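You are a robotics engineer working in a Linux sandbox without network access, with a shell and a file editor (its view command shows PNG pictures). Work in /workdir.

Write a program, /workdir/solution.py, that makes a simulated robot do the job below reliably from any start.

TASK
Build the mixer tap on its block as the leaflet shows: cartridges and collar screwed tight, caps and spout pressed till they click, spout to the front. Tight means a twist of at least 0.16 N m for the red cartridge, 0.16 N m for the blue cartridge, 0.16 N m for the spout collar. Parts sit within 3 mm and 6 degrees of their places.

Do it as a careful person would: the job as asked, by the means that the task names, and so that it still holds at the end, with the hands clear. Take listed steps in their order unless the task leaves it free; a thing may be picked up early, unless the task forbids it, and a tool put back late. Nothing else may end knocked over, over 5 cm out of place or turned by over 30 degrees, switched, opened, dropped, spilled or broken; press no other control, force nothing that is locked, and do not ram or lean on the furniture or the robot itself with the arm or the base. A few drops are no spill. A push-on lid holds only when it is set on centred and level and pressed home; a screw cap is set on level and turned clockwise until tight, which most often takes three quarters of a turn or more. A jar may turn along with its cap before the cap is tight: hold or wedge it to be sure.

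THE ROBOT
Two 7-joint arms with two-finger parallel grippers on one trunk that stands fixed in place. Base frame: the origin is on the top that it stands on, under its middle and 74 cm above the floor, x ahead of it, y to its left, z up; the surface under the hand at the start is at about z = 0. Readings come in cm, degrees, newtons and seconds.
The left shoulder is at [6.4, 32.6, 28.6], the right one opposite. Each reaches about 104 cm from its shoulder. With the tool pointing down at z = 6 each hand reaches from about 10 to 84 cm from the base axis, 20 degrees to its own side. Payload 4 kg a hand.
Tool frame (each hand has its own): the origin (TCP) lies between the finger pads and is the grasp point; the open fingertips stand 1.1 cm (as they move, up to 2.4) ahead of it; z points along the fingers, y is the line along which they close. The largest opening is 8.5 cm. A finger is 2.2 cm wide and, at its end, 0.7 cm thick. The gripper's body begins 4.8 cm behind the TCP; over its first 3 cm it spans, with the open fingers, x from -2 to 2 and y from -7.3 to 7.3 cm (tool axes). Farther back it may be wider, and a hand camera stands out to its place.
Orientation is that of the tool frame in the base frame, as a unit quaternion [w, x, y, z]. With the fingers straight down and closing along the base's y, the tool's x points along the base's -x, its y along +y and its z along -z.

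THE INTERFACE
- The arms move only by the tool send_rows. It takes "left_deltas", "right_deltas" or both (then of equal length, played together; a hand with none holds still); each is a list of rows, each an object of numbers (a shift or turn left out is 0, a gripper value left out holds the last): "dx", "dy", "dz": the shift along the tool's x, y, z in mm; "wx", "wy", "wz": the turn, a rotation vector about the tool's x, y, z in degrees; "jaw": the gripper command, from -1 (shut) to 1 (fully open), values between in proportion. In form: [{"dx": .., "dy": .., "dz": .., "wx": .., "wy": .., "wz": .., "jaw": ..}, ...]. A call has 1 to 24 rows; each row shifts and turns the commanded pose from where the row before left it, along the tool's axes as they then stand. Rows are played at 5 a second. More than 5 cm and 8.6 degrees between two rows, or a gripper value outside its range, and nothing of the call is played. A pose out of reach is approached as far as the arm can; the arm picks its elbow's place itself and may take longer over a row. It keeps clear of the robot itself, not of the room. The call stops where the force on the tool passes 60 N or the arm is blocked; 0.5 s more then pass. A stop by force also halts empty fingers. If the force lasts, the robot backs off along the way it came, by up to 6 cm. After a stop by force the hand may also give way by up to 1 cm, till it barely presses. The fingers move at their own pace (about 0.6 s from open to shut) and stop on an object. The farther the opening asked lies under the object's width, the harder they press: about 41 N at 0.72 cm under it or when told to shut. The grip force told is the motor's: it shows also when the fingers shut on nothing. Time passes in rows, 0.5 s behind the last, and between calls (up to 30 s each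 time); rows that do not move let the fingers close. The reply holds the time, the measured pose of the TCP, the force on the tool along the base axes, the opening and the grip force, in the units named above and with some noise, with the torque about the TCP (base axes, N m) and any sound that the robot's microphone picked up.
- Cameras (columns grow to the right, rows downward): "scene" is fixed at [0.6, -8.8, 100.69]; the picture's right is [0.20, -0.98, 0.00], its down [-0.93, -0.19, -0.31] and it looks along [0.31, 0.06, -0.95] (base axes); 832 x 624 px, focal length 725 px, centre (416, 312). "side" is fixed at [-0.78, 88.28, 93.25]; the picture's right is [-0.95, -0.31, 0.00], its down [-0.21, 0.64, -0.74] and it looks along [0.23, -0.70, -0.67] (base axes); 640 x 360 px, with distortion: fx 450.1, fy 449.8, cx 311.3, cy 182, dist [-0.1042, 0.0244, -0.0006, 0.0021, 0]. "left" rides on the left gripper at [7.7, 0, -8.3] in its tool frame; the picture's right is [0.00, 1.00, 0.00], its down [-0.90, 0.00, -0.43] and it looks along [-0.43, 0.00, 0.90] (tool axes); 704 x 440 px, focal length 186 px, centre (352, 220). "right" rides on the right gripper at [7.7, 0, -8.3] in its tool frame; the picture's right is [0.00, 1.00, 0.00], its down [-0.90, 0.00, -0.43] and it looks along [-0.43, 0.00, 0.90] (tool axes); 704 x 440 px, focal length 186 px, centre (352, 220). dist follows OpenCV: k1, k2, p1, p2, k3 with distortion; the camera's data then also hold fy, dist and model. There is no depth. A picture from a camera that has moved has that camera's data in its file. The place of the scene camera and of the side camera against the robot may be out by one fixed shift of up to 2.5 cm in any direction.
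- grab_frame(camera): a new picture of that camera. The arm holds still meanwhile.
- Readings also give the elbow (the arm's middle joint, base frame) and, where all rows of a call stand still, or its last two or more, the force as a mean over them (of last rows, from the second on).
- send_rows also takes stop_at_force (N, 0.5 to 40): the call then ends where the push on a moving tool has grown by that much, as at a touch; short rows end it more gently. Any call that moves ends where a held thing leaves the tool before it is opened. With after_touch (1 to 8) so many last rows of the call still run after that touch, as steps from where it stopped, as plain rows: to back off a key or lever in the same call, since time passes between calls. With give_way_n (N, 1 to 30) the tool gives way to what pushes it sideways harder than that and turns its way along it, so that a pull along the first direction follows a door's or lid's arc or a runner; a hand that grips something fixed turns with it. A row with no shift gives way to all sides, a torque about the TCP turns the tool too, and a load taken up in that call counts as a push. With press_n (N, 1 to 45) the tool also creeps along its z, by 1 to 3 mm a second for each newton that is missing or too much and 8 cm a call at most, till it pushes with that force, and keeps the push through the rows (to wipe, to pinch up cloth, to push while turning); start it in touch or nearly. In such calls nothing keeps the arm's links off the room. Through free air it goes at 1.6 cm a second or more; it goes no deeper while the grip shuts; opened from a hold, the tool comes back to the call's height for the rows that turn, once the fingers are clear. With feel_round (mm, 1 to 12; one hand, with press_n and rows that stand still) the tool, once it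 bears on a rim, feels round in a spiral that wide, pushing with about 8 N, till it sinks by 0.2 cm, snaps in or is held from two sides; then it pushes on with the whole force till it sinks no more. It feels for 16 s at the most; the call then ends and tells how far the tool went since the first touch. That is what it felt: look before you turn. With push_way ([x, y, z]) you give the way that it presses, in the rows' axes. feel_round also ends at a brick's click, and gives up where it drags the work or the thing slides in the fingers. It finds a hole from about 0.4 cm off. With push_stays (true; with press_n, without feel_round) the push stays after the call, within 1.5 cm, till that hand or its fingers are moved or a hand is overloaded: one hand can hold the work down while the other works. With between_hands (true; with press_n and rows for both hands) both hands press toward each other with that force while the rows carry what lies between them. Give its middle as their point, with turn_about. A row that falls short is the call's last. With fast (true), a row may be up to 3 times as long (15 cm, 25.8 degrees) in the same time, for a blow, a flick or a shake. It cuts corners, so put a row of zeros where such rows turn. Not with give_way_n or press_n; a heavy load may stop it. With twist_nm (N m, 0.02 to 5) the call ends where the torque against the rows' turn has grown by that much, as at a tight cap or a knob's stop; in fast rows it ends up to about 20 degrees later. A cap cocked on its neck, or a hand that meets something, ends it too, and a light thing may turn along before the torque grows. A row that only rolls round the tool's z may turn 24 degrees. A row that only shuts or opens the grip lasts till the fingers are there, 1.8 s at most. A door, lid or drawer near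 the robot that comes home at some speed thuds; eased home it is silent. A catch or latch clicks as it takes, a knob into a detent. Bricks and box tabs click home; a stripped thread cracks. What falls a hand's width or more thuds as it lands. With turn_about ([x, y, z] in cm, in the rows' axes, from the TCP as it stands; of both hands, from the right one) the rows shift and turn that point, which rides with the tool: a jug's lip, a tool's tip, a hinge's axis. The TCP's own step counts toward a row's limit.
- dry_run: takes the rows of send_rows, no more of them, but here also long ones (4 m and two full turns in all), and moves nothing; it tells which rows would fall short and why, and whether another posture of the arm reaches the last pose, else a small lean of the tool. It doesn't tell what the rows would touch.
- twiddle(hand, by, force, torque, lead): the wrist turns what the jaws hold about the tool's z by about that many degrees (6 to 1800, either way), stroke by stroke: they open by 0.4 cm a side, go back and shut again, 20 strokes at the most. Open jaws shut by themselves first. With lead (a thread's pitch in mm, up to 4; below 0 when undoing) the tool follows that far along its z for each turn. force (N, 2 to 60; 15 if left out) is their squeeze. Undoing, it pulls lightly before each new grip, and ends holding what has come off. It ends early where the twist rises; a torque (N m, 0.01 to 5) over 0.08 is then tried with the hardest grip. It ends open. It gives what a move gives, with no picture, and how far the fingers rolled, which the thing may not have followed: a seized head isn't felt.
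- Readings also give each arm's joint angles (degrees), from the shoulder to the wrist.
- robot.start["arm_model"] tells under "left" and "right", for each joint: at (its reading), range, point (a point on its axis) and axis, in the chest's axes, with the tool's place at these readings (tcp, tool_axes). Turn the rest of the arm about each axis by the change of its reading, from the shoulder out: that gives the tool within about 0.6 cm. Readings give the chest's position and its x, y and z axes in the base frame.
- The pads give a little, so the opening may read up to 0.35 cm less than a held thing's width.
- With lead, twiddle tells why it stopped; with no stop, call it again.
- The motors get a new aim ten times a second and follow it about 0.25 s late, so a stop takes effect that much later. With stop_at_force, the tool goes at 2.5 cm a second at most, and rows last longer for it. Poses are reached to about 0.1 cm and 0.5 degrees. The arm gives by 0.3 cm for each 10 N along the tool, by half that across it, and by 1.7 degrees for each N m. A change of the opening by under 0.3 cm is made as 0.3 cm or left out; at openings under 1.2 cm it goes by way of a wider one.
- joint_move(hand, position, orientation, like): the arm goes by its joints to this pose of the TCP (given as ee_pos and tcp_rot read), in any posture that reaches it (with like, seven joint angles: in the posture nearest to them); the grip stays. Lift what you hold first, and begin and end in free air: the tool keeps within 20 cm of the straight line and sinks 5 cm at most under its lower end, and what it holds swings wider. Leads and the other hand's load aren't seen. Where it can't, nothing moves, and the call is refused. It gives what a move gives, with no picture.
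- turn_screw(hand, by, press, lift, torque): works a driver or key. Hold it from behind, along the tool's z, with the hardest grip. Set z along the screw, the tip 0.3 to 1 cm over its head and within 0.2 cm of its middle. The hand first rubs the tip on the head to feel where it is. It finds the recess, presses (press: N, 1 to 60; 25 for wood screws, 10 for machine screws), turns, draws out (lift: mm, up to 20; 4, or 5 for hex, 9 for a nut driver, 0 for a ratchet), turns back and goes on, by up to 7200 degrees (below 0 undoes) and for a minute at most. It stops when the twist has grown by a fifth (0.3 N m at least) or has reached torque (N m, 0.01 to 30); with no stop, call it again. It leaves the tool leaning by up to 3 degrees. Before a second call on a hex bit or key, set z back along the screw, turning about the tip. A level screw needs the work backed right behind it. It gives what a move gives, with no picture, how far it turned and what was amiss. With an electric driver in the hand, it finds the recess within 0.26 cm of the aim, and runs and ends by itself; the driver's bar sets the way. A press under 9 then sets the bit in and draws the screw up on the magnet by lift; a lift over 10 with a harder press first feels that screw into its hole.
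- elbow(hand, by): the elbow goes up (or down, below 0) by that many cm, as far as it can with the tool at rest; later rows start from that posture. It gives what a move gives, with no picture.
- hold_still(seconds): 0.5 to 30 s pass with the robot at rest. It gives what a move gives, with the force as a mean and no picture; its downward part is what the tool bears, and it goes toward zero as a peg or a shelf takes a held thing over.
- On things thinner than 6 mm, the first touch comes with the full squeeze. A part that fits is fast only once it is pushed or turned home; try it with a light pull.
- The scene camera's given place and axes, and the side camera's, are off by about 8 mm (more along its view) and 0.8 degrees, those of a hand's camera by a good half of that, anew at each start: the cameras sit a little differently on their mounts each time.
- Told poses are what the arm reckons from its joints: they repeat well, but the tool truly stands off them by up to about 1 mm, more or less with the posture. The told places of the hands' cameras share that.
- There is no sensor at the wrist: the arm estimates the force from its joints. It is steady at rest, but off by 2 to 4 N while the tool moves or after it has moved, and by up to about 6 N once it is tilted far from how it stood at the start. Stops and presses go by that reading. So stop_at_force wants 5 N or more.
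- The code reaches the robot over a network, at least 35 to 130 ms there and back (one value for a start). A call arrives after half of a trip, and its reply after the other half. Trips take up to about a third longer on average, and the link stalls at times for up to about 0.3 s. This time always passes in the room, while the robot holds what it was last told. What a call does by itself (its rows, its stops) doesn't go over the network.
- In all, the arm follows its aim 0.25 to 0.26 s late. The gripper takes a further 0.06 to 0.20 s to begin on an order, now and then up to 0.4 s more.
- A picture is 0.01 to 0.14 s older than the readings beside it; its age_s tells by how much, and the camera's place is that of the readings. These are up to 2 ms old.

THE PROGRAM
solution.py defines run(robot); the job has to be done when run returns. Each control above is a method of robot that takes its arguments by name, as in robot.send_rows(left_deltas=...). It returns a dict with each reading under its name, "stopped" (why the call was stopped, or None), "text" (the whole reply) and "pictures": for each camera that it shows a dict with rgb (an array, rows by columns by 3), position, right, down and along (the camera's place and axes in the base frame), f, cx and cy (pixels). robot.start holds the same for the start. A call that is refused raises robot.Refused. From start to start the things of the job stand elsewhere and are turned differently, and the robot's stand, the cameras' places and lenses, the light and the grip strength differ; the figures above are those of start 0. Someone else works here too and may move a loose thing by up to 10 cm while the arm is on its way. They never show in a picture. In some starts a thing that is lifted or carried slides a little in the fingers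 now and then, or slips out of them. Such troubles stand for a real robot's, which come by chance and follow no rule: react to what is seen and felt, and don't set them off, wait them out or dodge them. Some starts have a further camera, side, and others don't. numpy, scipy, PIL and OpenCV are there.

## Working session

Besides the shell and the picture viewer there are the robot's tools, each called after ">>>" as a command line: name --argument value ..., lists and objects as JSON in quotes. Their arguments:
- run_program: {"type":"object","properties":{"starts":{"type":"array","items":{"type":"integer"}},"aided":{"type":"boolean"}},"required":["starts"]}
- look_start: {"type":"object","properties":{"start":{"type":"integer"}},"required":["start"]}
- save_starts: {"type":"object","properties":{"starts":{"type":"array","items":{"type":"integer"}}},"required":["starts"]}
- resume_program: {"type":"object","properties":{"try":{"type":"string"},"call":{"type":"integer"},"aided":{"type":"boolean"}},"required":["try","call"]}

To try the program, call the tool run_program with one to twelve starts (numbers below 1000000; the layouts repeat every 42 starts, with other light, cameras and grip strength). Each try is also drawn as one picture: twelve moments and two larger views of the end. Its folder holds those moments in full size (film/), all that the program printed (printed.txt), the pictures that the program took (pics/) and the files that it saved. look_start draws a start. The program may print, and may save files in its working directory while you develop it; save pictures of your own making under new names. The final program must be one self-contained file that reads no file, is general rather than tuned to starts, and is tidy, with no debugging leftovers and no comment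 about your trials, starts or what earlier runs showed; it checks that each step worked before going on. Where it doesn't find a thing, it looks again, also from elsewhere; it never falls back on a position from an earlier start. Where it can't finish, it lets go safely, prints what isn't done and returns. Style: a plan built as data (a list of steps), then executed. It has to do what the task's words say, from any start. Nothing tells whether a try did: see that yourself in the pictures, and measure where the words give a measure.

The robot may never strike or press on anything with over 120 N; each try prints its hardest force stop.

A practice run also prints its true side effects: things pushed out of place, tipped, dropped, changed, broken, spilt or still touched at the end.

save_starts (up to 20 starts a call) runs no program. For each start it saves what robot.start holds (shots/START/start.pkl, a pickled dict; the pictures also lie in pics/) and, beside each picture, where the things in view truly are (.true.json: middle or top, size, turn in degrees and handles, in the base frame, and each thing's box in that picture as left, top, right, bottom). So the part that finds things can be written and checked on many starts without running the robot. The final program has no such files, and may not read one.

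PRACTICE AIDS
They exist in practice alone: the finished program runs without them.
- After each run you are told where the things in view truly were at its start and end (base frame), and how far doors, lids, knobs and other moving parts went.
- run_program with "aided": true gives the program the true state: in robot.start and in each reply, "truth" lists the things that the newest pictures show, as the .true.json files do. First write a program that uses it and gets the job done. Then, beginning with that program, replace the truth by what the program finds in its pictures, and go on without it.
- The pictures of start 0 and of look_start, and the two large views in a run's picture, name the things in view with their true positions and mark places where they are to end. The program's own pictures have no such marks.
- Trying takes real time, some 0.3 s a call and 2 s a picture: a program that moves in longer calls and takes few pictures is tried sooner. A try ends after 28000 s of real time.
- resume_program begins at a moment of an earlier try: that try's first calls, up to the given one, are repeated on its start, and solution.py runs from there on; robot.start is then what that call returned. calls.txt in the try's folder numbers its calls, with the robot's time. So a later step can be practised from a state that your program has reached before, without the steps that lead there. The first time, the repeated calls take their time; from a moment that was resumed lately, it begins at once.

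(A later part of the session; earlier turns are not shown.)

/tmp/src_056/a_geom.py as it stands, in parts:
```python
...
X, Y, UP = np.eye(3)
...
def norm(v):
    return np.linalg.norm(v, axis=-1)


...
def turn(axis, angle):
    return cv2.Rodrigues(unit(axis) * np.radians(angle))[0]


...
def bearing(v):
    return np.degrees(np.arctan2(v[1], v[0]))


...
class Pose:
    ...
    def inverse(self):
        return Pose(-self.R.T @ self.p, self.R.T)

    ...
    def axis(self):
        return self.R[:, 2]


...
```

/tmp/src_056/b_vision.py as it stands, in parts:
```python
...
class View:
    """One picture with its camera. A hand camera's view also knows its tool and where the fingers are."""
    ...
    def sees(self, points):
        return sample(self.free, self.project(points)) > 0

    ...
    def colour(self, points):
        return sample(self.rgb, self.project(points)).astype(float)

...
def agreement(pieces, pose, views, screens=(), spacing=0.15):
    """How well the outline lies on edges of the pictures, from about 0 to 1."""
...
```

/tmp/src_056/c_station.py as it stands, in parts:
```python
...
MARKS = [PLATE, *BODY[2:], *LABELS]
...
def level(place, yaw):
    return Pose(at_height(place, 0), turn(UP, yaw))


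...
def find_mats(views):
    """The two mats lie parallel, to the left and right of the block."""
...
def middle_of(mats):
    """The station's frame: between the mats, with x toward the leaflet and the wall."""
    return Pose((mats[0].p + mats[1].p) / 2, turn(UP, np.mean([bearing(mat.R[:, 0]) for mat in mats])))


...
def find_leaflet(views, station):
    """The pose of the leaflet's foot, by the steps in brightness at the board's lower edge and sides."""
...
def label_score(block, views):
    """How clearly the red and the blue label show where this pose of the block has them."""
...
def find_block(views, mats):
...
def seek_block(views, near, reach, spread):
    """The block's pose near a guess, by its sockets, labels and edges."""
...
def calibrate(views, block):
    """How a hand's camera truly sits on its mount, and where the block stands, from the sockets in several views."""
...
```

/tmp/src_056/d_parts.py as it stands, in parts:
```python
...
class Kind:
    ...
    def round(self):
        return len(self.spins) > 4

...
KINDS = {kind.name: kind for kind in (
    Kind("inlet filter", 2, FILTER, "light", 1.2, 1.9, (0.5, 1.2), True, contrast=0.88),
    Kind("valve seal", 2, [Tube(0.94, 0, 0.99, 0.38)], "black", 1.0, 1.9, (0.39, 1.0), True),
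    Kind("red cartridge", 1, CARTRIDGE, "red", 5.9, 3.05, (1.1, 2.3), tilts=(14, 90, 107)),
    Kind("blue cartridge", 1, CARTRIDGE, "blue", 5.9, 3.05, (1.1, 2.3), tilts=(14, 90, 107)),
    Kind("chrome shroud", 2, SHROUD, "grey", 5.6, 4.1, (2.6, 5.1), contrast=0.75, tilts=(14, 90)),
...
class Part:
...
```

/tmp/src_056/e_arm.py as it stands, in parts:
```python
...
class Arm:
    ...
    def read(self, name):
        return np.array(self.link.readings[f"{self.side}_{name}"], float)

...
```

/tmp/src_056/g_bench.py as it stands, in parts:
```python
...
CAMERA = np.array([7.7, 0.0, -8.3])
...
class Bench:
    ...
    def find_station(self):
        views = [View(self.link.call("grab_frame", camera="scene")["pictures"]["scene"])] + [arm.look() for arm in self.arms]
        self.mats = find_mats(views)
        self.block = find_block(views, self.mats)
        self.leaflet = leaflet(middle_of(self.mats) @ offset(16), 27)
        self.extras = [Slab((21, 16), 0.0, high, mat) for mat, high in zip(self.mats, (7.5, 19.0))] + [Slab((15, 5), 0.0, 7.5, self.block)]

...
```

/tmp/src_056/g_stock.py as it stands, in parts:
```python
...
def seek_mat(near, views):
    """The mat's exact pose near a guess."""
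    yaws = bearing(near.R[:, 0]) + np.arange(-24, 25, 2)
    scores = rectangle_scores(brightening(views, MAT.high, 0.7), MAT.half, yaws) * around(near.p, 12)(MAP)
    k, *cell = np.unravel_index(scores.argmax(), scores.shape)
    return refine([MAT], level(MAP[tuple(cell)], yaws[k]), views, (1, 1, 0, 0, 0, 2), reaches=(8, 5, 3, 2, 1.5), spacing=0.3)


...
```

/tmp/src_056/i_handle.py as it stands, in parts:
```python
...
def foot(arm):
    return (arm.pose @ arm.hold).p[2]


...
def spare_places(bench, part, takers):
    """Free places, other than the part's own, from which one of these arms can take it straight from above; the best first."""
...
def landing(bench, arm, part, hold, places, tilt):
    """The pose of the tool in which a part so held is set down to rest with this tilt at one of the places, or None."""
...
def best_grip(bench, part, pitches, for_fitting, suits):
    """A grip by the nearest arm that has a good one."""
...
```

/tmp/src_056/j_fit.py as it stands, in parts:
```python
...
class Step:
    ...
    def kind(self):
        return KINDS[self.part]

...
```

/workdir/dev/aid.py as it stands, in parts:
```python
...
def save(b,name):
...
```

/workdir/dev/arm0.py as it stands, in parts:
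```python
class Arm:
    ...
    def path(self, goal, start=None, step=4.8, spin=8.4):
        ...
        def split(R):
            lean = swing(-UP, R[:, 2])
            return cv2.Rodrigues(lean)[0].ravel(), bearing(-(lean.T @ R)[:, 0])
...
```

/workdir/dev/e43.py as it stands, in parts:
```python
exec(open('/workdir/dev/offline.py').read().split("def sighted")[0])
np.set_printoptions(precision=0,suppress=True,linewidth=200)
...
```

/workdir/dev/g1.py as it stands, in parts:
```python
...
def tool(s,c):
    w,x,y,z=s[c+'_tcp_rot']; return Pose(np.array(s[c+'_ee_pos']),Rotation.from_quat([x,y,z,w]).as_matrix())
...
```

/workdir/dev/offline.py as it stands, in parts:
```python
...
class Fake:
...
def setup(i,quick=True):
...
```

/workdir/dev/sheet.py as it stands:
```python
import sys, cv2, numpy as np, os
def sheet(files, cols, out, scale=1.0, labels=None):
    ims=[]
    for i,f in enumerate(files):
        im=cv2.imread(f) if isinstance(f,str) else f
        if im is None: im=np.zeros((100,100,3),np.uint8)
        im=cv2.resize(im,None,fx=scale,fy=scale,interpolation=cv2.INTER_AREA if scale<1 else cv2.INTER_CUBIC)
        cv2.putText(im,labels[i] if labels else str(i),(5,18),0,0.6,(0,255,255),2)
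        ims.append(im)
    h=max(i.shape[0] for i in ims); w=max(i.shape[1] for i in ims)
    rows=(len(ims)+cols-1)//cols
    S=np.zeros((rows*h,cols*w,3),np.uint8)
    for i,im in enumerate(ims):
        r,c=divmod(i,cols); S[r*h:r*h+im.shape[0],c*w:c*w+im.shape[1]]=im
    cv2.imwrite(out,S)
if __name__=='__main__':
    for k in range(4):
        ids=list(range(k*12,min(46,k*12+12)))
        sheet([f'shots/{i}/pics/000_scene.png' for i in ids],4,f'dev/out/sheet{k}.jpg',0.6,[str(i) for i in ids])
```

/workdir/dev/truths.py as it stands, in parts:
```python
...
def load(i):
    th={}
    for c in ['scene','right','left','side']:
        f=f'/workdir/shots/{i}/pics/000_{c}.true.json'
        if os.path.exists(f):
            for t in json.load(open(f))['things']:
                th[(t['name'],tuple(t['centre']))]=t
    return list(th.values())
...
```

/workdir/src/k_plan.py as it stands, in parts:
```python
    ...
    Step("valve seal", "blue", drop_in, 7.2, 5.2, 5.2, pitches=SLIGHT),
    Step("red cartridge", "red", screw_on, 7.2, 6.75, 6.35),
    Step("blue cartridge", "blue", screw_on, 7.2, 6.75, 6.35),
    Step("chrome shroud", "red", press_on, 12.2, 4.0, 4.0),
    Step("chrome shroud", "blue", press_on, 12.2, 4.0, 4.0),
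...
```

View /tmp/v.png

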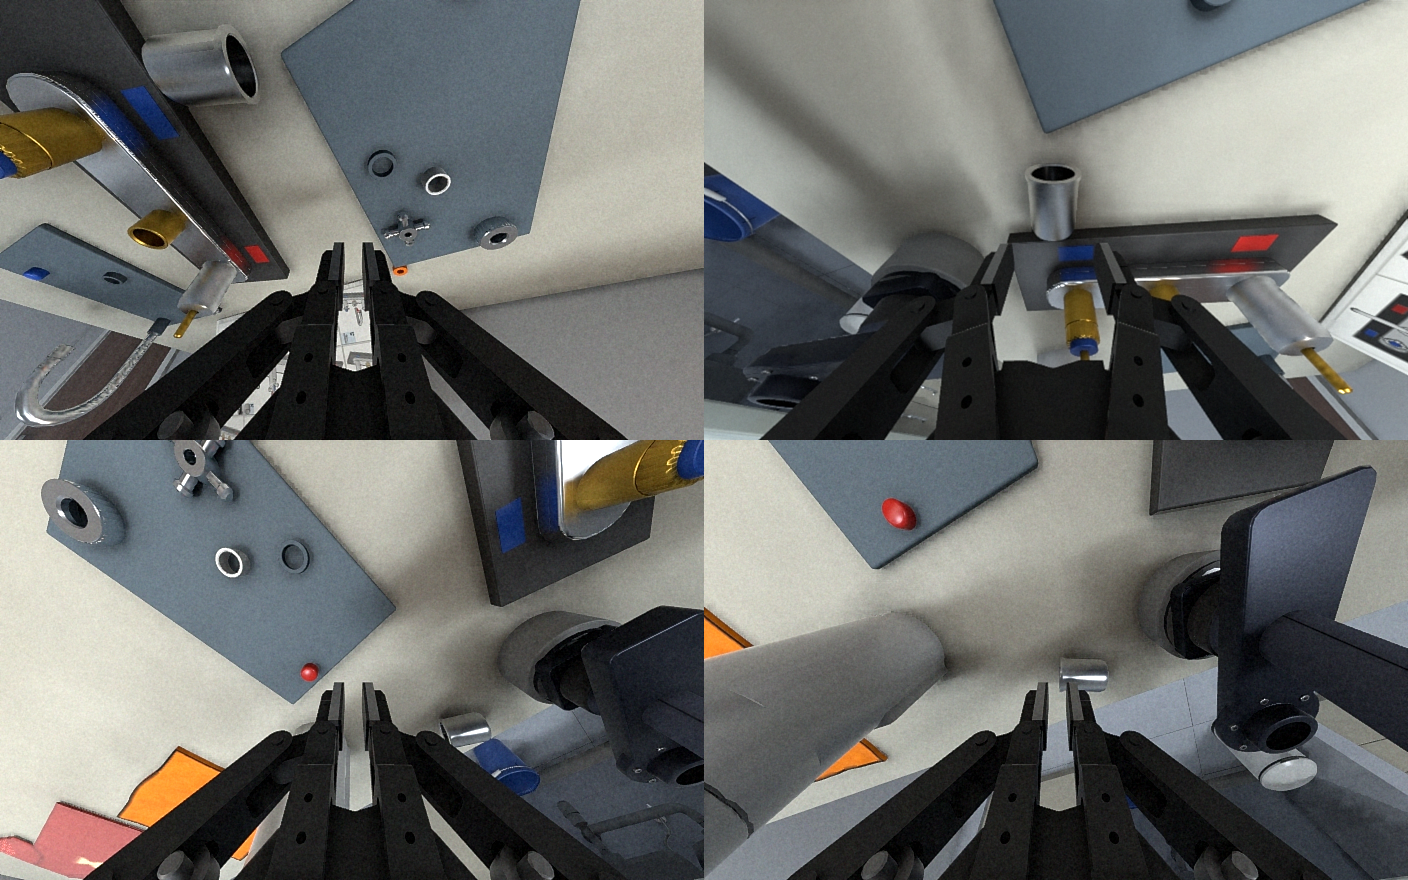

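```bash
cd /workdir && cat dev/offline.py | cut -c1-220 | head -90; grep -n "^MAP\|^CELL\|MAP =" src/*.py
```

```text
exec(open('/workdir/dev/base.py').read())
class Fake:
    class Refused(Exception): pass
    def __init__(s,i): s.start=pickle.load(open(f'/workdir/shots/{i}/start.pkl','rb')); s.r=dict(s.start,stopped=None,text='torque asked'); s.n=0
    def grab_frame(s,camera): return {'pictures':s.start['pictures'],'text':''}
    def joint_move(s,hand,position,orientation,like):
        s.r=dict(s.r); s.r[hand+'_ee_pos']=position; s.r[hand+'_tcp_rot']=orientation; s.r[hand+'_joint angles']=like; s.n+=1; return s.r
    def twiddle(s,**k): return s.r
    def send_rows(s,**k):
        h='left' if 'left_deltas' in k else 'right'; arm=B.arms[h=='right']; P=arm.pose; s.r=dict(s.r); s.n+=1
        for r in k[h+'_deltas']:
            P=P@vec_pose([r.get(a,0)/(10 if a[0]=='d' else 1) for a in ('dx','dy','dz','wx','wy','wz')])
            if 'jaw' in r:
                o=(r['jaw']+1)*4.25; w=W[0]; g=w is not None and o<w; s.r[h+'_opening']=w if g else o; s.r[h+'_grasp_force']=25*g
                if not g and arm.load: W[0]=None
        q=arm.posture(P)
        if q is None and norm(P.p-arm.pose.p)>.01: NOTES.append(f'row unreachable {h} {P.p.round(0)}')
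        s.r[h+'_ee_pos']=P.p; s.r[h+'_tcp_rot']=np.roll(Rotation.from_matrix(P.R).as_quat(),1)
        if q is not None and any('jaw' not in r for r in k[h+'_deltas']): s.r[h+'_joint angles']=q*arm.signs
        return s.r
W=[None]; NOTES=[]
def truth_for(i):
    T=[]
    for f in sorted(glob.glob(f'/workdir/shots/{i}/pics/*.true.json')):
        d=json.load(open(f)); d=d if isinstance(d,list) else d.get('things',d.get('truth'))
        T+=[t for t in d if not any(u['name']==t['name'] and u['centre']==t['centre'] for u in T)]
    return T
def sighted(*a): W[0]=a[0].width; return np.zeros(3),1
check_swing=check_hold=check_socket=lies_in_bore=lambda *a:True
_pt=press_top
def press_top(*a): _pt(*a); return True
def _press(s,*a,**k): s.link.clicks+=1
Arm.press=_press
def locate(b,kind):
    c=[p for p in b.loose if p.kind is kind]
    if not c: raise KeyError
    p=c[0]
    if kind is SPOUT: W[0]=kind.width
    n=len(ring_of_views(b,at_height(p.middle,2),6.5,16.5,near_sides(b,p.middle))) if kind is not SPOUT else len(ring_of_views(b,p.pose(9*UP),9,26,near_sides(b,p.pose.p)))
    if n<3: NOTES.append(f'{kind.name}: {n} views')
    return p
_re=rearrange
_sd=set_down
def set_down(b,a,t):
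    p=a.load; o=p.middle; h=a.hold; _sd(b,a,t)
    if os.environ.get('V'): print('  moved',p.kind.name,a.side,o,'->',p.middle,'pitch',round(np.degrees(np.arctan2(h.axis[0],-h.axis[2]))))
_tr=Bench.travel
def _travel(s,a,g):
    try: _tr(s,a,g)
    except NoWay:
        if os.environ.get('V') and a.posture(g) is not None:
            S=s.solids(a)+s.crowd(); h=s.hand(a); o=[]
            for z in (12,19,26):
                q=[a.posture(Pose(at_height(P.p,max(z,P.p[2])),P.R)) for P in (a.aim,g)]
                if q[0] is None or q[1] is None: o.append([x is None for x in q]); continue
                G=gaps(sweep(a,*q,h),S); k,j=np.unravel_index(G.argmin(),G.shape); o.append((round(float(G.min()),1),int(k),S[k].frame.p.round(0).tolist(),f'{j}/{G.shape[1]}'))
            print('  noway',a.side,a.aim.p.round(0),g.p.round(0),o)
        raise
Bench.travel=_travel
def rearrange(b,p,t): RE.append(p.kind.name.split()[-1][:3]+'*'*int(p.tilt>3)); return _re(b,p,t)
_h=hops_to
def hops_to(arm,goals,*a): return goals[:1]
def setup(i,quick=True):
    global B,RE; RE=[]; NOTES.clear(); t0=time.time(); T=truth_for(i); f=Fake(i); B=b=Bench(f); W[0]=None
    b.find_station()
    try:
        for a in sorted(b.arms,key=lambda arm: middle_of(b.mats).inverse()(arm.shoulder)[0]): b.make_ready(a)
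    except Trouble as e: print(i,'READY',e); return
    for a in b.arms: a.look=lambda a=a:type('V',(),dict(eye=a.pose(CAMERA)))
    t=[t for t in T if t['name']=='mixer body'][0]; b.block=level(t['centre'],t['yaw'])
    for a in b.working: a.block=b.block
    n=[len(v) for v in view_mats(b,0)]
    if n!=[6,6]: NOTES.append(f'survey {n}')
    b.leaflet=leaflet(middle_of(b.mats)@offset(18),22)
    sp=b.mats[1]@Pose(np.array(HOLDER_PLACE),turn(UP,180)); b.parts=[Part(SPOUT,sp)]; b.extras=placed([HOLDER],sp)+[placed([c],m)[0] for c,m in zip(CUPS,b.mats)]; rng=np.random.default_rng(i)
    for t in T:
        if t['name'] in KINDS:
            k=KINDS[t['name']]; tl=t['tilt'] if 3<t['tilt']<170 else 0; R=turn(heading(rng.uniform(0,360)),tl)@turn(UP,t['yaw']); c=np.array(t['centre'])
            for m in b.surfaces[:2]:
                L=m.frame.inverse()(c); d=np.abs(L[:2])-m.half; j=d.argmax()
                if c[2]-underside(k,R)<.3 and d[j]<k.radius: c=c+m.frame.R[:,j]*np.sign(L[j])*(k.radius-d[j])
            c=at_height(c,max(c[2],b.floor(c)+underside(k,R))); b.parts.append(Part(k,Pose(c-R[:,2]*k.height/2,R),2))
    return b,f
def trial(i):
    t0=time.time(); b,f=setup(i)
    for s in PLAN:
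        try: s.fit(b,fetch(b,s),s)
        except KeyError: pass
        except Trouble as e:
            NOTES.append(f'FAIL {s.part}/{s.socket}: {str(e)[-22:]} {[p.middle.round(0) for p in b.parts if p.kind is s.kind and not p.fitted]}'); W[0]=None
src/c_station.py:14:CELL = 0.5
src/c_station.py:15:MAP_X, MAP_Y = np.arange(-15, 100, CELL), np.arange(-95, 95, CELL)
src/c_station.py:16:MAP = np.stack(np.broadcast_arrays(MAP_X[:, None], MAP_Y, 0.0), -1)
```

View /workdir/runs/057_start377/film.png

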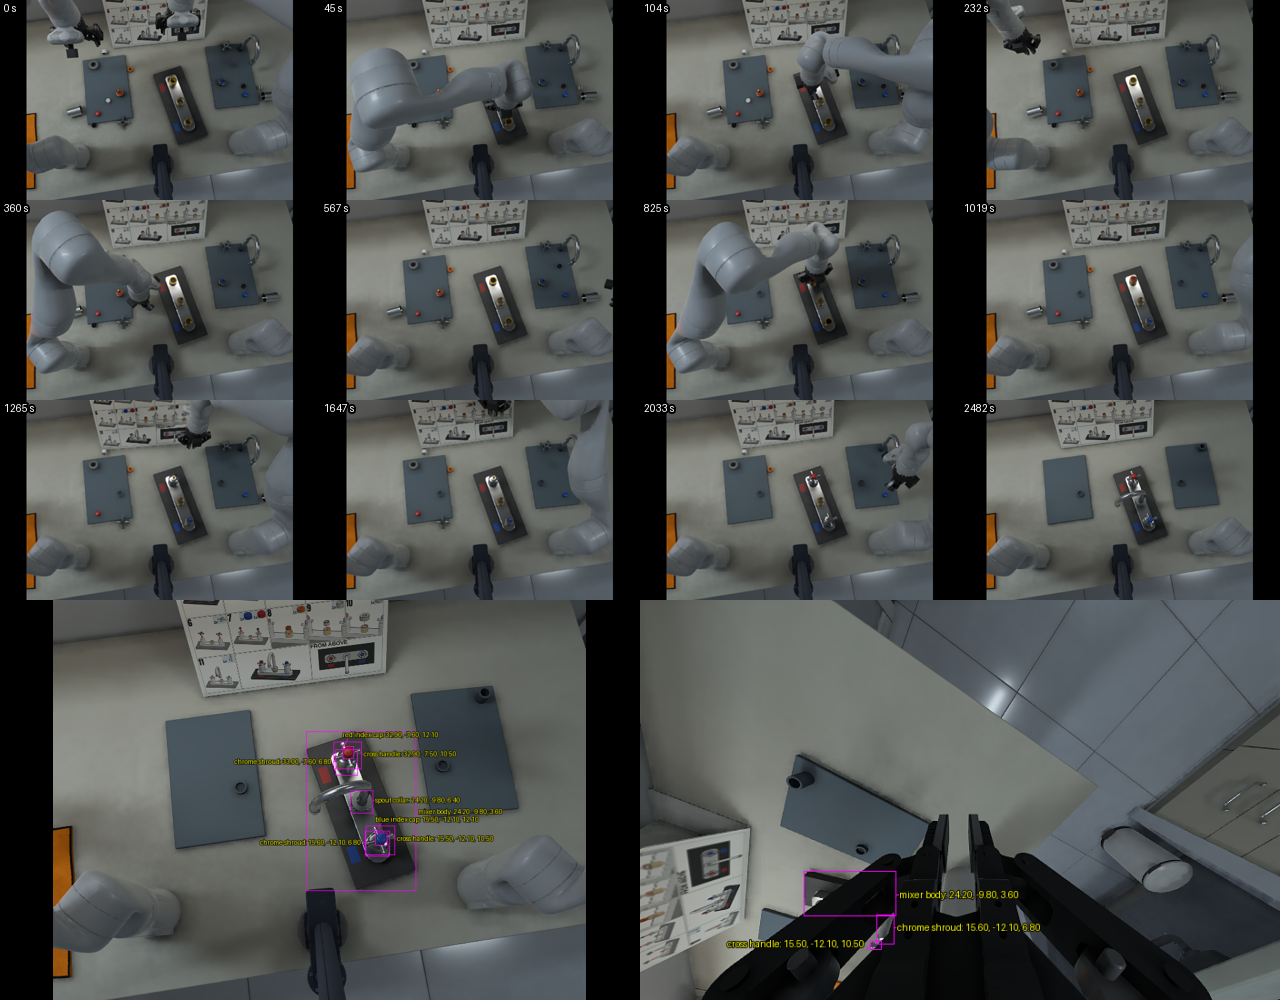

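```bash
cd /workdir && sed -n 90,120p dev/offline.py | cut -c1-200; cat dev/base.py | cut -c1-200 | head -20
cat > /tmp/t1.py <<'E'
import sys; sys.argv=['x']
src=open('/workdir/dev/offline.py').read(); exec(src[:src.index('def trial')])
b,f=setup(41)
b.parts=[p for p in b.parts if not any(w in p.kind.name for w in ('filter','valve','cartridge','shroud'))]
k=KINDS['chrome shroud']
for yaw in (91,-89):
  for d in (0,3,-3):
    R=turn(UP,yaw+d)@turn(Y,90); part=Part(k,Pose(np.array([24.7,-48.3,2.05])-R[:,2]*2.8,R),2); b.parts.append(part)
    t=time.time(); places=spare_places(b,part,b.working); pitches=[p for p in range(-170,181,10) if abs(abs(p)-90)<46]
    for tilt in (0,90):
        g=best_grip(b,part,pitches,False,lambda arm,hold: landing(b,arm,part,hold,places,tilt))
        print(yaw+d,tilt,g and (g.arm.side,round(g.cost,1),g.tool.axis.round(2)),round(time.time()-t),flush=True)
        if g: break
    b.parts.remove(part)
E
cat > /tmp/t2.py <<'E'
import sys; sys.argv=['x']
src=open('/workdir/dev/offline.py').read(); exec(src[:src.index('def trial')])
for i in (0,3,7,12,16,22,27,33,38,41):
    f=Fake(i); b=Bench(f); b.find_station(); S=middle_of(b.mats); v=View(f.start['pictures']['scene'])
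    xs=np.arange(-60,-25,0.5); P=S(np.array([[[x,y,0] for y in np.arange(-45,45,1.0)] for x in xs]).reshape(-1,3))
    c=np.log(v.colour(P)+14).reshape(len(xs),-1,3); ok=v.sees(P).reshape(len(xs),-1)
    d=(np.abs(c[2:]-c[:-2]).sum(-1).clip(0,0.4)*ok[2:]*ok[:-2]).sum(1)
    o=np.argsort(-d)[:4]
    print(i,S.p.round(0),'edge',xs[1:-1][o],d[o].round(0),'base',S.inverse()(np.zeros(3)).round(0),flush=True)
E
(timeout 200 python3 /tmp/t1.py > /tmp/a.txt 2>&1 & timeout 200 python3 /tmp/t2.py > /tmp/b.txt 2>&1; wait); tail -20 /tmp/a.txt /tmp/b.txt 2>/dev/null || (tail -n 20 /tmp/a.txt; tail -n 20 /tmp/b.txt)
```

```text
            NOTES.append(f'FAIL {s.part}/{s.socket}: {str(e)[-22:]} {[p.middle.round(0) for p in b.parts if p.kind is s.kind and not p.fitted]}'); W[0]=None
            for a in b.arms:
                if a.load: b.parts.remove(a.load); a.load=None
                a.nudge(5*UP) if a in b.working else 0
    print(i,len(b.working),f'{time.time()-t0:.0f}s',f.n,' '.join(RE),*dict.fromkeys(NOTES),sep=' | ',flush=True)
if __name__=='__main__':
    for i in sys.argv[1:]: trial(int(i))
import sys; sys.tracebacklimit=-4 and 12
import os, sys, json, pickle, time, glob
os.environ['OPENBLAS_NUM_THREADS']='1'
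sys.path.insert(0,'/workdir/dev')
for _f in sorted(glob.glob('/workdir/src/*.py')):
    exec(compile(open(_f).read(),_f,'exec'))
from sheet import sheet
np.set_printoptions(precision=2,suppress=True,linewidth=200)
def load_views(run,pick=lambda d:True,mounts={}):
    out=[]
    for d in pickle.load(open(f'/workdir/runs/{run}/views.pkl','rb')):
        if not pick(d): continue
        d=dict(d); d['rgb']=cv2.imread(f"/workdir/data/{run}/{d['file']}")[...,::-1].copy()
        v=View(d,Pose(*d['tool']) if 'tool' in d else None,d.get('opening'),mounts.get(d['cam'])); v.meta={k:x for k,x in d.items() if k!='rgb'}; out.append(v)
    return out
def draw(view,items,centre=None,half=60,zoom=4,gain=1.0,mask=True):
    im=np.clip(view.rgb[...,::-1].astype('f')*gain,0,255).astype(np.uint8)
    if mask: im[...,1][(view.free==0)&(cv2.dilate(view.free,np.ones((3,3)))>0)]=160
    c=np.round(view.project(centre)).astype(int) if centre is not None else np.array(im.shape[1::-1])//2
    hw=(half,half) if np.isscalar(half) else half
91 0 ('left', np.float64(2.1), array([ 0.01, -0.64, -0.77])) 2
94 0 ('left', np.float64(2.1), array([ 0.04, -0.64, -0.77])) 2
88 0 ('left', np.float64(2.1), array([-0.02, -0.64, -0.77])) 2
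-89 0 ('right', np.float64(2.0), array([-0.01,  0.64, -0.77])) 3
-86 0 ('right', np.float64(2.0), array([-0.04,  0.64, -0.77])) 2
-92 0 ('right', np.float64(2.0), array([ 0.02,  0.64, -0.77])) 2
0 [34. -6.  0.] edge [-40.5 -40.  -26.  -26.5] [19. 18. 15. 14.] base [-34.   2.   0.]
3 [ 42. -28.   0.] edge [-52.5 -42.5 -41.5 -52. ] [16. 14. 14. 14.] base [-17.  48.   0.]
7 [32. -7.  0.] edge [-42.5 -43.  -43.5 -42. ] [33. 32. 21. 19.] base [-33.   5.   0.]
12 [36. -2.  0.] edge [-38.5 -37.  -31.  -27.5] [23. 23. 21. 21.] base [-37.  -1.   0.]
16 [ 34. -15.   0.] edge [-42.  -42.5 -43.  -41.5] [17. 16. 14. 14.] base [-35.  14.   0.]
22 [32. -7.  0.] edge [-44.5 -44.  -45.  -43.5] [23. 22. 18. 17.] base [-32.  10.   0.]
27 [32. -8.  0.] edge [-42.5 -41.5 -43.  -41. ] [23. 21. 20. 20.] base [-32.   8.   0.]
33 [34. -6.  0.] edge [-43.5 -43.  -42.5 -44. ] [23. 20. 20. 19.] base [-34.   7.   0.]
38 [32.  2.  0.] edge [-42.5 -43.  -42.  -41.5] [26. 23. 19. 16.] base [-32.  -6.   0.]
41 [34. -7.  0.] edge [-39.  -39.5 -38.5 -30.5] [23. 21. 19. 17.] base [-34.   8.   0.]
```

```bash
cd /workdir && python3 - <<'E'
from PIL import Image
import json,glob,os
d='runs/057_start377/pics/'
al=sorted(glob.glob(d+'*.png'),key=lambda f:int(os.path.basename(f).split('_')[0]))
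calls=[l.split() for l in open('runs/057_start377/calls.txt')]
g=[c for c in calls if c[3]=='grab_frame']
print(len(al),len(g))
al=al[-len(g):]
sel=[(f,c) for f,c in zip(al,g) if 1180<float(c[1])<2040]
for f,c in sel[:14]+sel[-18:]: print(os.path.basename(f),c[0],c[1], json.load(open(f[:-3]+'json'))['position'])
print(len(sel))
E
sed -n '/^class View/,/def project/p' src/b_vision.py; grep -n "def calibrate" -A28 src/c_station.py
```

```text
290 286
623_left.png 569 1197.1 [22.5, 3.0, 16.44]
627_left.png 572 1200.1 [32.26, 1.26, 20.48]
629_left.png 574 1201.5 [32.35, 11.22, 20.48]
633_left.png 578 1212.6 [27.99, -1.38, 17.83]
640_left.png 585 1223.2 [32.19, -15.11, 28.38]
663_right.png 608 1260.7 [56.2, -28.47, 18.44]
665_right.png 610 1262.5 [62.3, -20.57, 18.52]
668_right.png 612 1264.8 [53.44, -16.01, 20.48]
671_right.png 615 1275.7 [57.97, -18.56, 16.48]
673_right.png 617 1277.6 [62.64, -9.8, 18.45]
675_right.png 619 1279.3 [53.08, -6.78, 16.47]
677_right.png 621 1290.0 [63.72, -5.27, 21.9]
679_right.png 623 1292.0 [49.53, -5.21, 22.09]
681_right.png 625 1293.6 [49.58, -19.45, 21.95]
956_left.png 893 1852.1 [22.87, 18.95, 18.43]
958_left.png 895 1858.5 [11.53, 13.35, 14.96]
960_left.png 897 1861.2 [24.76, 15.64, 15.03]
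967_right.png 904 1880.9 [20.57, 18.31, 16.83]
983_left.png 920 1920.3 [20.07, 3.31, 18.47]
985_left.png 922 1922.2 [29.83, 0.94, 16.49]
987_left.png 924 1924.2 [30.27, 10.85, 18.58]
992_left.png 928 1932.3 [33.48, 6.52, 14.36]
998_left.png 934 1940.7 [21.97, -16.11, 26.01]
1011_left.png 947 1964.1 [18.89, 19.44, 20.5]
1013_left.png 949 1967.5 [28.54, 21.71, 20.46]
1015_left.png 951 1970.8 [24.64, 31.02, 20.41]
1021_right.png 957 1989.5 [25.3, 31.9, 15.56]
1027_right.png 963 1998.7 [38.41, -2.09, 26.14]
1038_right.png 974 2015.0 [27.07, -44.49, 18.44]
1042_right.png 978 2020.2 [32.0, -35.82, 20.49]
1044_right.png 980 2024.9 [22.63, -32.52, 20.44]
1050_right.png 985 2035.3 [34.01, -33.54, 14.01]
131
class View:
    """One picture with its camera. A hand camera's view also knows its tool and where the fingers are."""

    def __init__(self, picture, tool=None, opening=None, mount=None):
        self.rgb = np.asarray(picture["rgb"], np.uint8)[..., :3]
        axes = np.column_stack([picture[k] for k in ("right", "down", "along")]).astype(float)
        self.told = Pose(np.array(picture["position"], float), Rotation.from_matrix(axes).as_matrix())
        self.focal = np.array([picture["f"], picture.get("fy", picture["f"])], float)
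        self.centre = np.array([picture["cx"], picture["cy"]], float) - 0.5
        self.dist = picture.get("dist")
        self.tool, self.opening = tool, opening
        self.remount(mount)
        self.free = np.ones(self.rgb.shape[:2], np.uint8)
        self.free[:2] = self.free[-2:] = self.free[:, :2] = self.free[:, -2:] = 0
        if tool is not None:
            for corners in hand_boxes(opening):
                self.hide(tool(corners), 2 if mount else 8)
        self.brightness = np.percentile(self.tone().mean(-1)[self.free > 0], 75)
        self._edges = None

    def remount(self, mount):
        self.pose = self.told @ mount if mount else self.told
        self.eye = self.pose.p

    def hull(self, points):
        """The outline in the picture of the points' convex hull, as far as it lies before the camera."""
        depth = (points - self.eye) @ self.pose.axis - 1.0
        before, behind = depth > 0, depth <= 0
        share = (depth[before, None] / (depth[before, None] - depth[behind]))[..., None]
        cuts = points[before, None] * (1 - share) + points[behind] * share
        uv = self.project(np.vstack([points[before], cuts.reshape(-1, 3)])) if before.any() else np.full((1, 2), -50)
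        return cv2.convexHull(uv.round().astype(np.int32))

    def hide(self, points, margin=1):
        """Marks the convex hull of the points as covering whatever lies behind it."""
        hull = self.hull(points)
        cv2.fillConvexPoly(self.free, hull, 0)
        cv2.polylines(self.free, [hull], True, 0, 2 * margin - 1)

    def discount(self, slab):
        """Wipes out the edges of a slab whose place is known."""
        keep = np.ones_like(self.free)
        for z in (slab.low, slab.high):
            cv2.polylines(keep, [self.hull(replace(slab, low=z, high=z).corners())], True, 0, 2)
        self._edges = self.edges * keep[..., None]

    def project(self, points):
140:def calibrate(views, block):
141-    """How a hand's camera truly sits on its mount, and where the block stands, from the sockets in several views."""
142-    def unpack(x):
143-        return Pose(x[:3], cv2.Rodrigues(np.radians(x[3:6]))[0]), level(x[6:8], x[8])
144-
145-    def misses(x):
146-        mount, block = unpack(x)
147-        for view in views:
148-            view.remount(mount)
149-        return np.concatenate([view.project(block(SOCKETS[name])) - uv for view, name, uv in sightings] + [0.5 * x[:6]])
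150-
151-    x = np.array([0, 0, 0, 0, 0, 0, *block.p[:2], bearing(block.R[:, 0])])
152-    for reach, needed in ((2.8, 4), (1.6, 5), (0.4, 7)):
153-        found = [(view, name, *sight_socket(view, name, unpack(x)[1](rim), reach)) for view in views for name, rim in SOCKETS.items()]
154-        sightings = [(view, name, uv) for view, name, uv, clear in found if clear > 0.25]
155-        if len(sightings) < needed:
156-            raise Trouble("the sockets do not show clearly")
157-        x = least_squares(misses, x, loss="cauchy", f_scale=reach).x
158-        spread = np.median(np.abs(misses(x)[:-6]))
159-    if spread > 0.8 or agreement(MARKS, unpack(x)[1], views) < 0.36:
160-        raise Trouble("the views of the sockets do not agree")
161-    return unpack(x)
```

```bash
cd /workdir && python3 - <<'E'
from PIL import Image
import json,glob,os
d='runs/057_start377/pics/'
al=sorted(glob.glob(d+'*.png'),key=lambda f:int(os.path.basename(f).split('_')[0]))
calls=[l.split() for l in open('runs/057_start377/calls.txt')]
g=[c for c in calls if c[3]=='grab_frame']
al=al[-len(g):]
sel=[(f,c) for f,c in zip(al,g) if 960<float(c[1])<1850]
print(' '.join('%s@%d(%d,%d)'%(os.path.basename(f)[:5].replace('_',''),float(c[1]),*json.load(open(f[:-3]+'json'))['position'][:2]) for f,c in sel))
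E
```

```text
557r@1020(56,-27) 559r@1025(62,-19) 561r@1027(53,-15) 563r@1038(63,-14) 565r@1040(49,-14) 567r@1043(49,-28) 569r@1045(63,-28) 573l@1066(22,27) 575l@1069(30,34) 578l@1075(22,40) 580l@1088(37,35) 582l@1099(18,27) 587l@1113(39,35) 591l@1118(29,27) 594l@1121(32,37) 597l@1129(22,38) 602l@1148(22,44) 604l@1152(26,23) 609l@1162(21,47) 623l@1197(22,3) 627l@1200(32,1) 629l@1201(32,11) 633l@1212(27,-1) 640l@1223(32,-15) 663r@1260(56,-28) 665r@1262(62,-20) 668r@1264(53,-16) 671r@1275(57,-18) 673r@1277(62,-9) 675r@1279(53,-6) 677r@1290(63,-5) 679r@1292(49,-5) 681r@1293(49,-19) 683r@1295(63,-19) 685r@1306(58,-22) 687r@1308(64,-14) 690r@1311(54,-10) 692r@1320(65,-9) 694r@1322(50,-9) 696r@1324(50,-23) 698r@1326(64,-23) 701r@1336(60,-17) 703r@1338(64,-8) 705r@1340(55,-5) 707r@1350(65,-4) 709r@1352(51,-4) 711r@1354(51,-18) 713r@1356(65,-18) 715r@1362(58,-14) 717r@1364(62,-5) 719r@1366(52,-2) 721r@1374(63,-1) 723r@1376(49,-1) 725r@1377(49,-15) 727r@1379(63,-15) 729r@1390(56,-16) 731r@1392(60,-7) 733r@1395(51,-5) 736r@1404(59,-19) 738r@1406(64,-10) 741r@1407(55,-7) 743r@1412(65,-5) 745r@1417(48,-14) 747r@1425(60,-20) 749r@1427(65,-11) 751r@1430(55,-8) 753r@1438(65,-5) 755r@1443(48,-14) 757r@1452(60,-21) 759r@1454(65,-12) 761r@1456(56,-9) 763r@1464(65,-6) 765r@1469(48,-15) 767r@1477(60,-21) 769r@1479(65,-12) 772r@1482(56,-9) 774r@1490(65,-5) 776r@1495(48,-15) 778r@1503(60,-21) 780r@1505(65,-12) 782r@1508(56,-9) 784r@1514(65,-6) 786r@1519(48,-15) 788r@1528(60,-21) 790r@1530(65,-12) 792r@1532(56,-9) 794r@1538(65,-6) 796r@1543(49,-15) 798r@1552(60,-21) 800r@1554(65,-12) 802r@1556(56,-9) 805r@1564(65,-6) 807r@1569(48,-15) 809r@1577(60,-21) 811r@1579(65,-12) 813r@1582(56,-9) 815r@1586(65,-5) 817r@1591(48,-15) 819r@1599(60,-20) 821r@1601(65,-12) 823r@1604(56,-8) 825r@1608(65,-5) 827r@1613(48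,-15) 829r@1621(60,-20) 831r@1623(65,-12) 833r@1626(56,-8) 835r@1630(65,-5) 837r@1635(48,-15) 840r@1645(61,-20) 843r@1647(66,-12) 845r@1649(57,-8) 847r@1655(53,-7) 849r@1656(53,-21) 851r@1658(67,-21) 856r@1667(18,-50) 858r@1668(28,-49) 860r@1671(26,-40) 863r@1682(25,-59) 866r@1685(23,-38) 870r@1696(25,-61) 884r@1727(48,-25) 887r@1730(53,-16) 889r@1732(44,-13) 895r@1748(54,-16) 902r@1759(18,-5) 918r@1786(47,-39) 920r@1788(55,-33) 922r@1791(48,-27) 927r@1805(47,-25) 934r@1815(26,-3) 952l@1847(12,12) 954l@1849(21,9)
```

```bash
cd /workdir && python3 - <<'E'
from PIL import Image
d='runs/057_start377/pics/'
im=Image.new('RGB',(1408,880))
for k,f in enumerate(['757_right','759_right','761_right','765_right']):
    im.paste(Image.open(d+f+'.png').point(lambda v:min(255,int(v*1.3))),((k%2)*704,(k//2)*440))
im.save('/tmp/v.png')
E
grep -n "def leaflet" -A6 src/*.py | cut -c1-220; grep -n "def find_leaflet" -A26 src/*.py | cut -c1-220
```

```text
src/c_station.py:78:def leaflet(foot, half):
src/c_station.py-79-    """The leaflet's board, which leans back from its foot."""
src/c_station.py-80-    return Slab((16.0, half), -6.0, 0.0, foot @ Pose(-0.3 * X, turn(Y, -57)) @ offset(16))
src/c_station.py-81-
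src/c_station.py-82-
src/c_station.py-83-def find_leaflet(views, station):
src/c_station.py-84-    """The pose of the leaflet's foot, by the steps in brightness at the board's lower edge and sides."""
src/c_station.py:83:def find_leaflet(views, station):
src/c_station.py-84-    """The pose of the leaflet's foot, by the steps in brightness at the board's lower edge and sides."""
src/c_station.py-85-    rim = np.array([[0, y, 0] for y in np.arange(-19, 20, 2)] + [[x, y, 0] for x in np.arange(1, 11) for y in (-21, 21)], float)
src/c_station.py-86-    inward = np.where(rim[:, :1] > 0, -np.sign(rim) * Y, X)
src/c_station.py-87-    inner, outer = ((rim + side * 0.4 * inward) @ turn(Y, -57).T + 0.3 * UP for side in (1, -1))
src/c_station.py-88-    foot = station @ offset(19)
src/c_station.py-89-    for xs, ys, yaws in ((np.arange(-4, 4, 0.3), [0], np.arange(-6, 6, 0.6)), ([-0.3, 0, 0.3], np.arange(-8, 8, 0.25), [-0.4, 0, 0.4])):
src/c_station.py-90-        options = [foot @ level((x, y), yaw) for x, y, yaw in itertools.product(xs, ys, yaws)]
src/c_station.py-91-        a, b = (np.array([pose(points) for pose in options]) for points in (inner, outer))
src/c_station.py-92-        steps = sum(np.clip(np.log((view.colour(a).sum(-1) + 40) / (view.colour(b).sum(-1) + 40)), -0.3, 0.3) * (view.sees(a) & view.sees(b)) for view in views)
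src/c_station.py-93-        foot = options[steps.sum(-1).argmax()]
src/c_station.py-94-    return foot
src/c_station.py-95-
src/c_station.py-96-
src/c_station.py-97-def label_score(block, views):
src/c_station.py-98-    """How clearly the red and the blue label show where this pose of the block has them."""
src/c_station.py-99-    patch = np.array([[x, y, 0] for x in (-1.2, 0, 1.2) for y in (-0.5, 0.5)])
src/c_station.py-100-    total = 0.0
src/c_station.py-101-    for view in views:
src/c_station.py-102-        for side in (-1, 1):
src/c_station.py-103-            points = block(patch + [9 * side, -4.6, PLATE.high])
src/c_station.py-104-            r, _, b = np.log(view.colour(points) + 14).T
src/c_station.py-105-            total += np.mean(np.clip(side * (b - r), -0.5, 0.5) * view.sees(points))
src/c_station.py-106-    return total
src/c_station.py-107-
src/c_station.py-108-
src/c_station.py-109-def find_block(views, mats):
```

View /tmp/v.png

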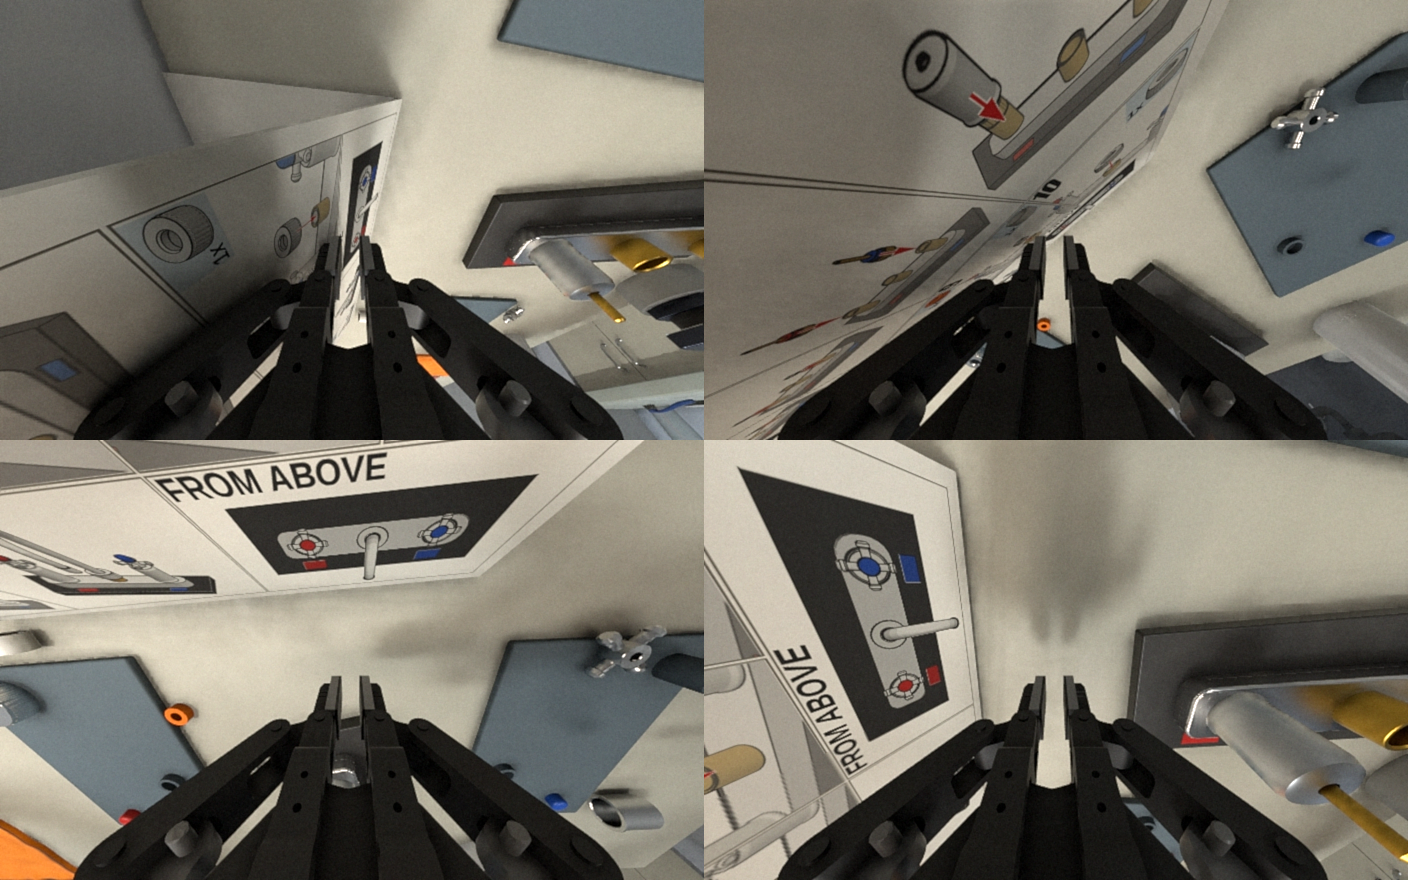

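```bash
cd /workdir && cat > dev/raw.py <<'E'
exec(open('/workdir/dev/base.py').read())
CAM=Pose(CAMERA,Rotation.from_matrix(np.column_stack([[0,1,0],[-0.9026,0,-0.4305],[-0.4305,0,0.9026]])).as_matrix())
def raw_files(run):
    return sorted(glob.glob(f'/workdir/runs/{run}/pics/*.json'),key=lambda f:int(os.path.basename(f).split('_')[0]))
def raw_view(f,mount=None,opening=1.3):
    d=json.load(open(f)); p=f[:-4]+'png'
    if not os.path.exists(p): p=p.replace('/runs/','/data/').replace('/pics/','/')
    d['rgb']=cv2.imread(p)[...,::-1].copy()
    T=None
    if f.endswith(('left.json','right.json')):
        T=Pose(np.array(d['position']),Rotation.from_matrix(np.column_stack([d[k] for k in('right','down','along')])).as_matrix())@CAM.inverse()
    v=View(d,T,opening,mount); v.name=os.path.basename(f)[:-5]; v.cam=v.name.split('_')[1]; return v
def raw_survey(run):
    F=[f for f in raw_files(run) if not os.path.basename(f).startswith('000') and 'true' not in f]
    first=[raw_view(f,None,8.5) for f in F[:3]]; mats=find_mats(first); block=find_block(first,mats); k=3; mounts={}
    for _ in range(2):
        V=[raw_view(f) for f in F[k:k+7]]; V=list(itertools.takewhile(lambda v:v.cam==V[0].cam and norm((v.eye-block.p)[:2])<16,V))
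        if len(V)<4 or V[0].cam in mounts: break
        found=[seek_block(V[:1],g,4,10) for g in (block,find_block(V[:1],mats))]
        block=max((b@level((0,0),h) for b in found for h in(0,180)),key=lambda b:agreement(MARKS,b,V[:1])+label_score(b,V[:1]))
        mounts[V[0].cam],block=calibrate(V,block); k+=len(V)
    V=[raw_view(f,mounts.get(os.path.basename(f)[:-5].split('_')[1])) for f in F[k:k+12]]
    mats=[seek_mat(m,v) for m,v in zip(mats,(V[:6],V[6:]))]
    return first,V,mats,block,mounts
E
cat > /tmp/t3.py <<'E'
exec(open('/workdir/dev/raw.py').read())
rows=[]
for run in sys.argv[2:]:
    first,V,mats,block,mounts=raw_survey(run); S=middle_of(mats); foot=find_leaflet(V,S); L=S.inverse()@foot
    print(run,L.p,round(bearing(L.R[:,0]),1),flush=True)
    pickle.dump(([ (m.p,m.R) for m in mats],(block.p,block.R),{k:(m.p,m.R) for k,m in mounts.items()},[v.name for v in V]),open(f'/tmp/sv_{run}.pkl','wb'))
    xs,ys=np.arange(20,-5,-0.1),np.arange(24,-24,-0.1)
    P=foot(np.array([[x,y,0] for x in xs for y in ys])@turn(Y,-57).T+0.3*UP)
    C=np.array([np.where(v.sees(P)[:,None],v.colour(P),np.nan) for v in V]); im=np.nan_to_num(np.nanmedian(C,0)).reshape(len(xs),len(ys),3)
    im=np.clip(im*200/np.percentile(im,90),0,255).astype(np.uint8); im[200,::4]=(255,0,0); im[::4,30]=im[::4,450]=(255,0,0); rows.append(im)
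cv2.imwrite(sys.argv[1],np.hstack(rows)[...,::-1])
E
(python3 -W ignore /tmp/t3.py /tmp/a.png 057_start377 057_start358 057_start359 & python3 -W ignore /tmp/t3.py /tmp/b.png 057_start373 057_start340 057_start346; wait) 2>&1 | tail -20; python3 -c "
import cv2,numpy as np
cv2.imwrite('/tmp/v.png',np.vstack([cv2.imread('/tmp/a.png'),cv2.imread('/tmp/b.png')]))"
```

```text
057_start373 [18.84 -2.49  0.  ] 5.8
057_start377 [20.81  1.99  0.  ] 5.8
057_start340 [18.38  2.5   0.  ] -1.4
057_start358 [17.01 -5.01  0.  ] 2.8
057_start346 [17.97  1.    0.  ] 2.2
057_start359 [17.2 -2.5  0. ] 2.4
```

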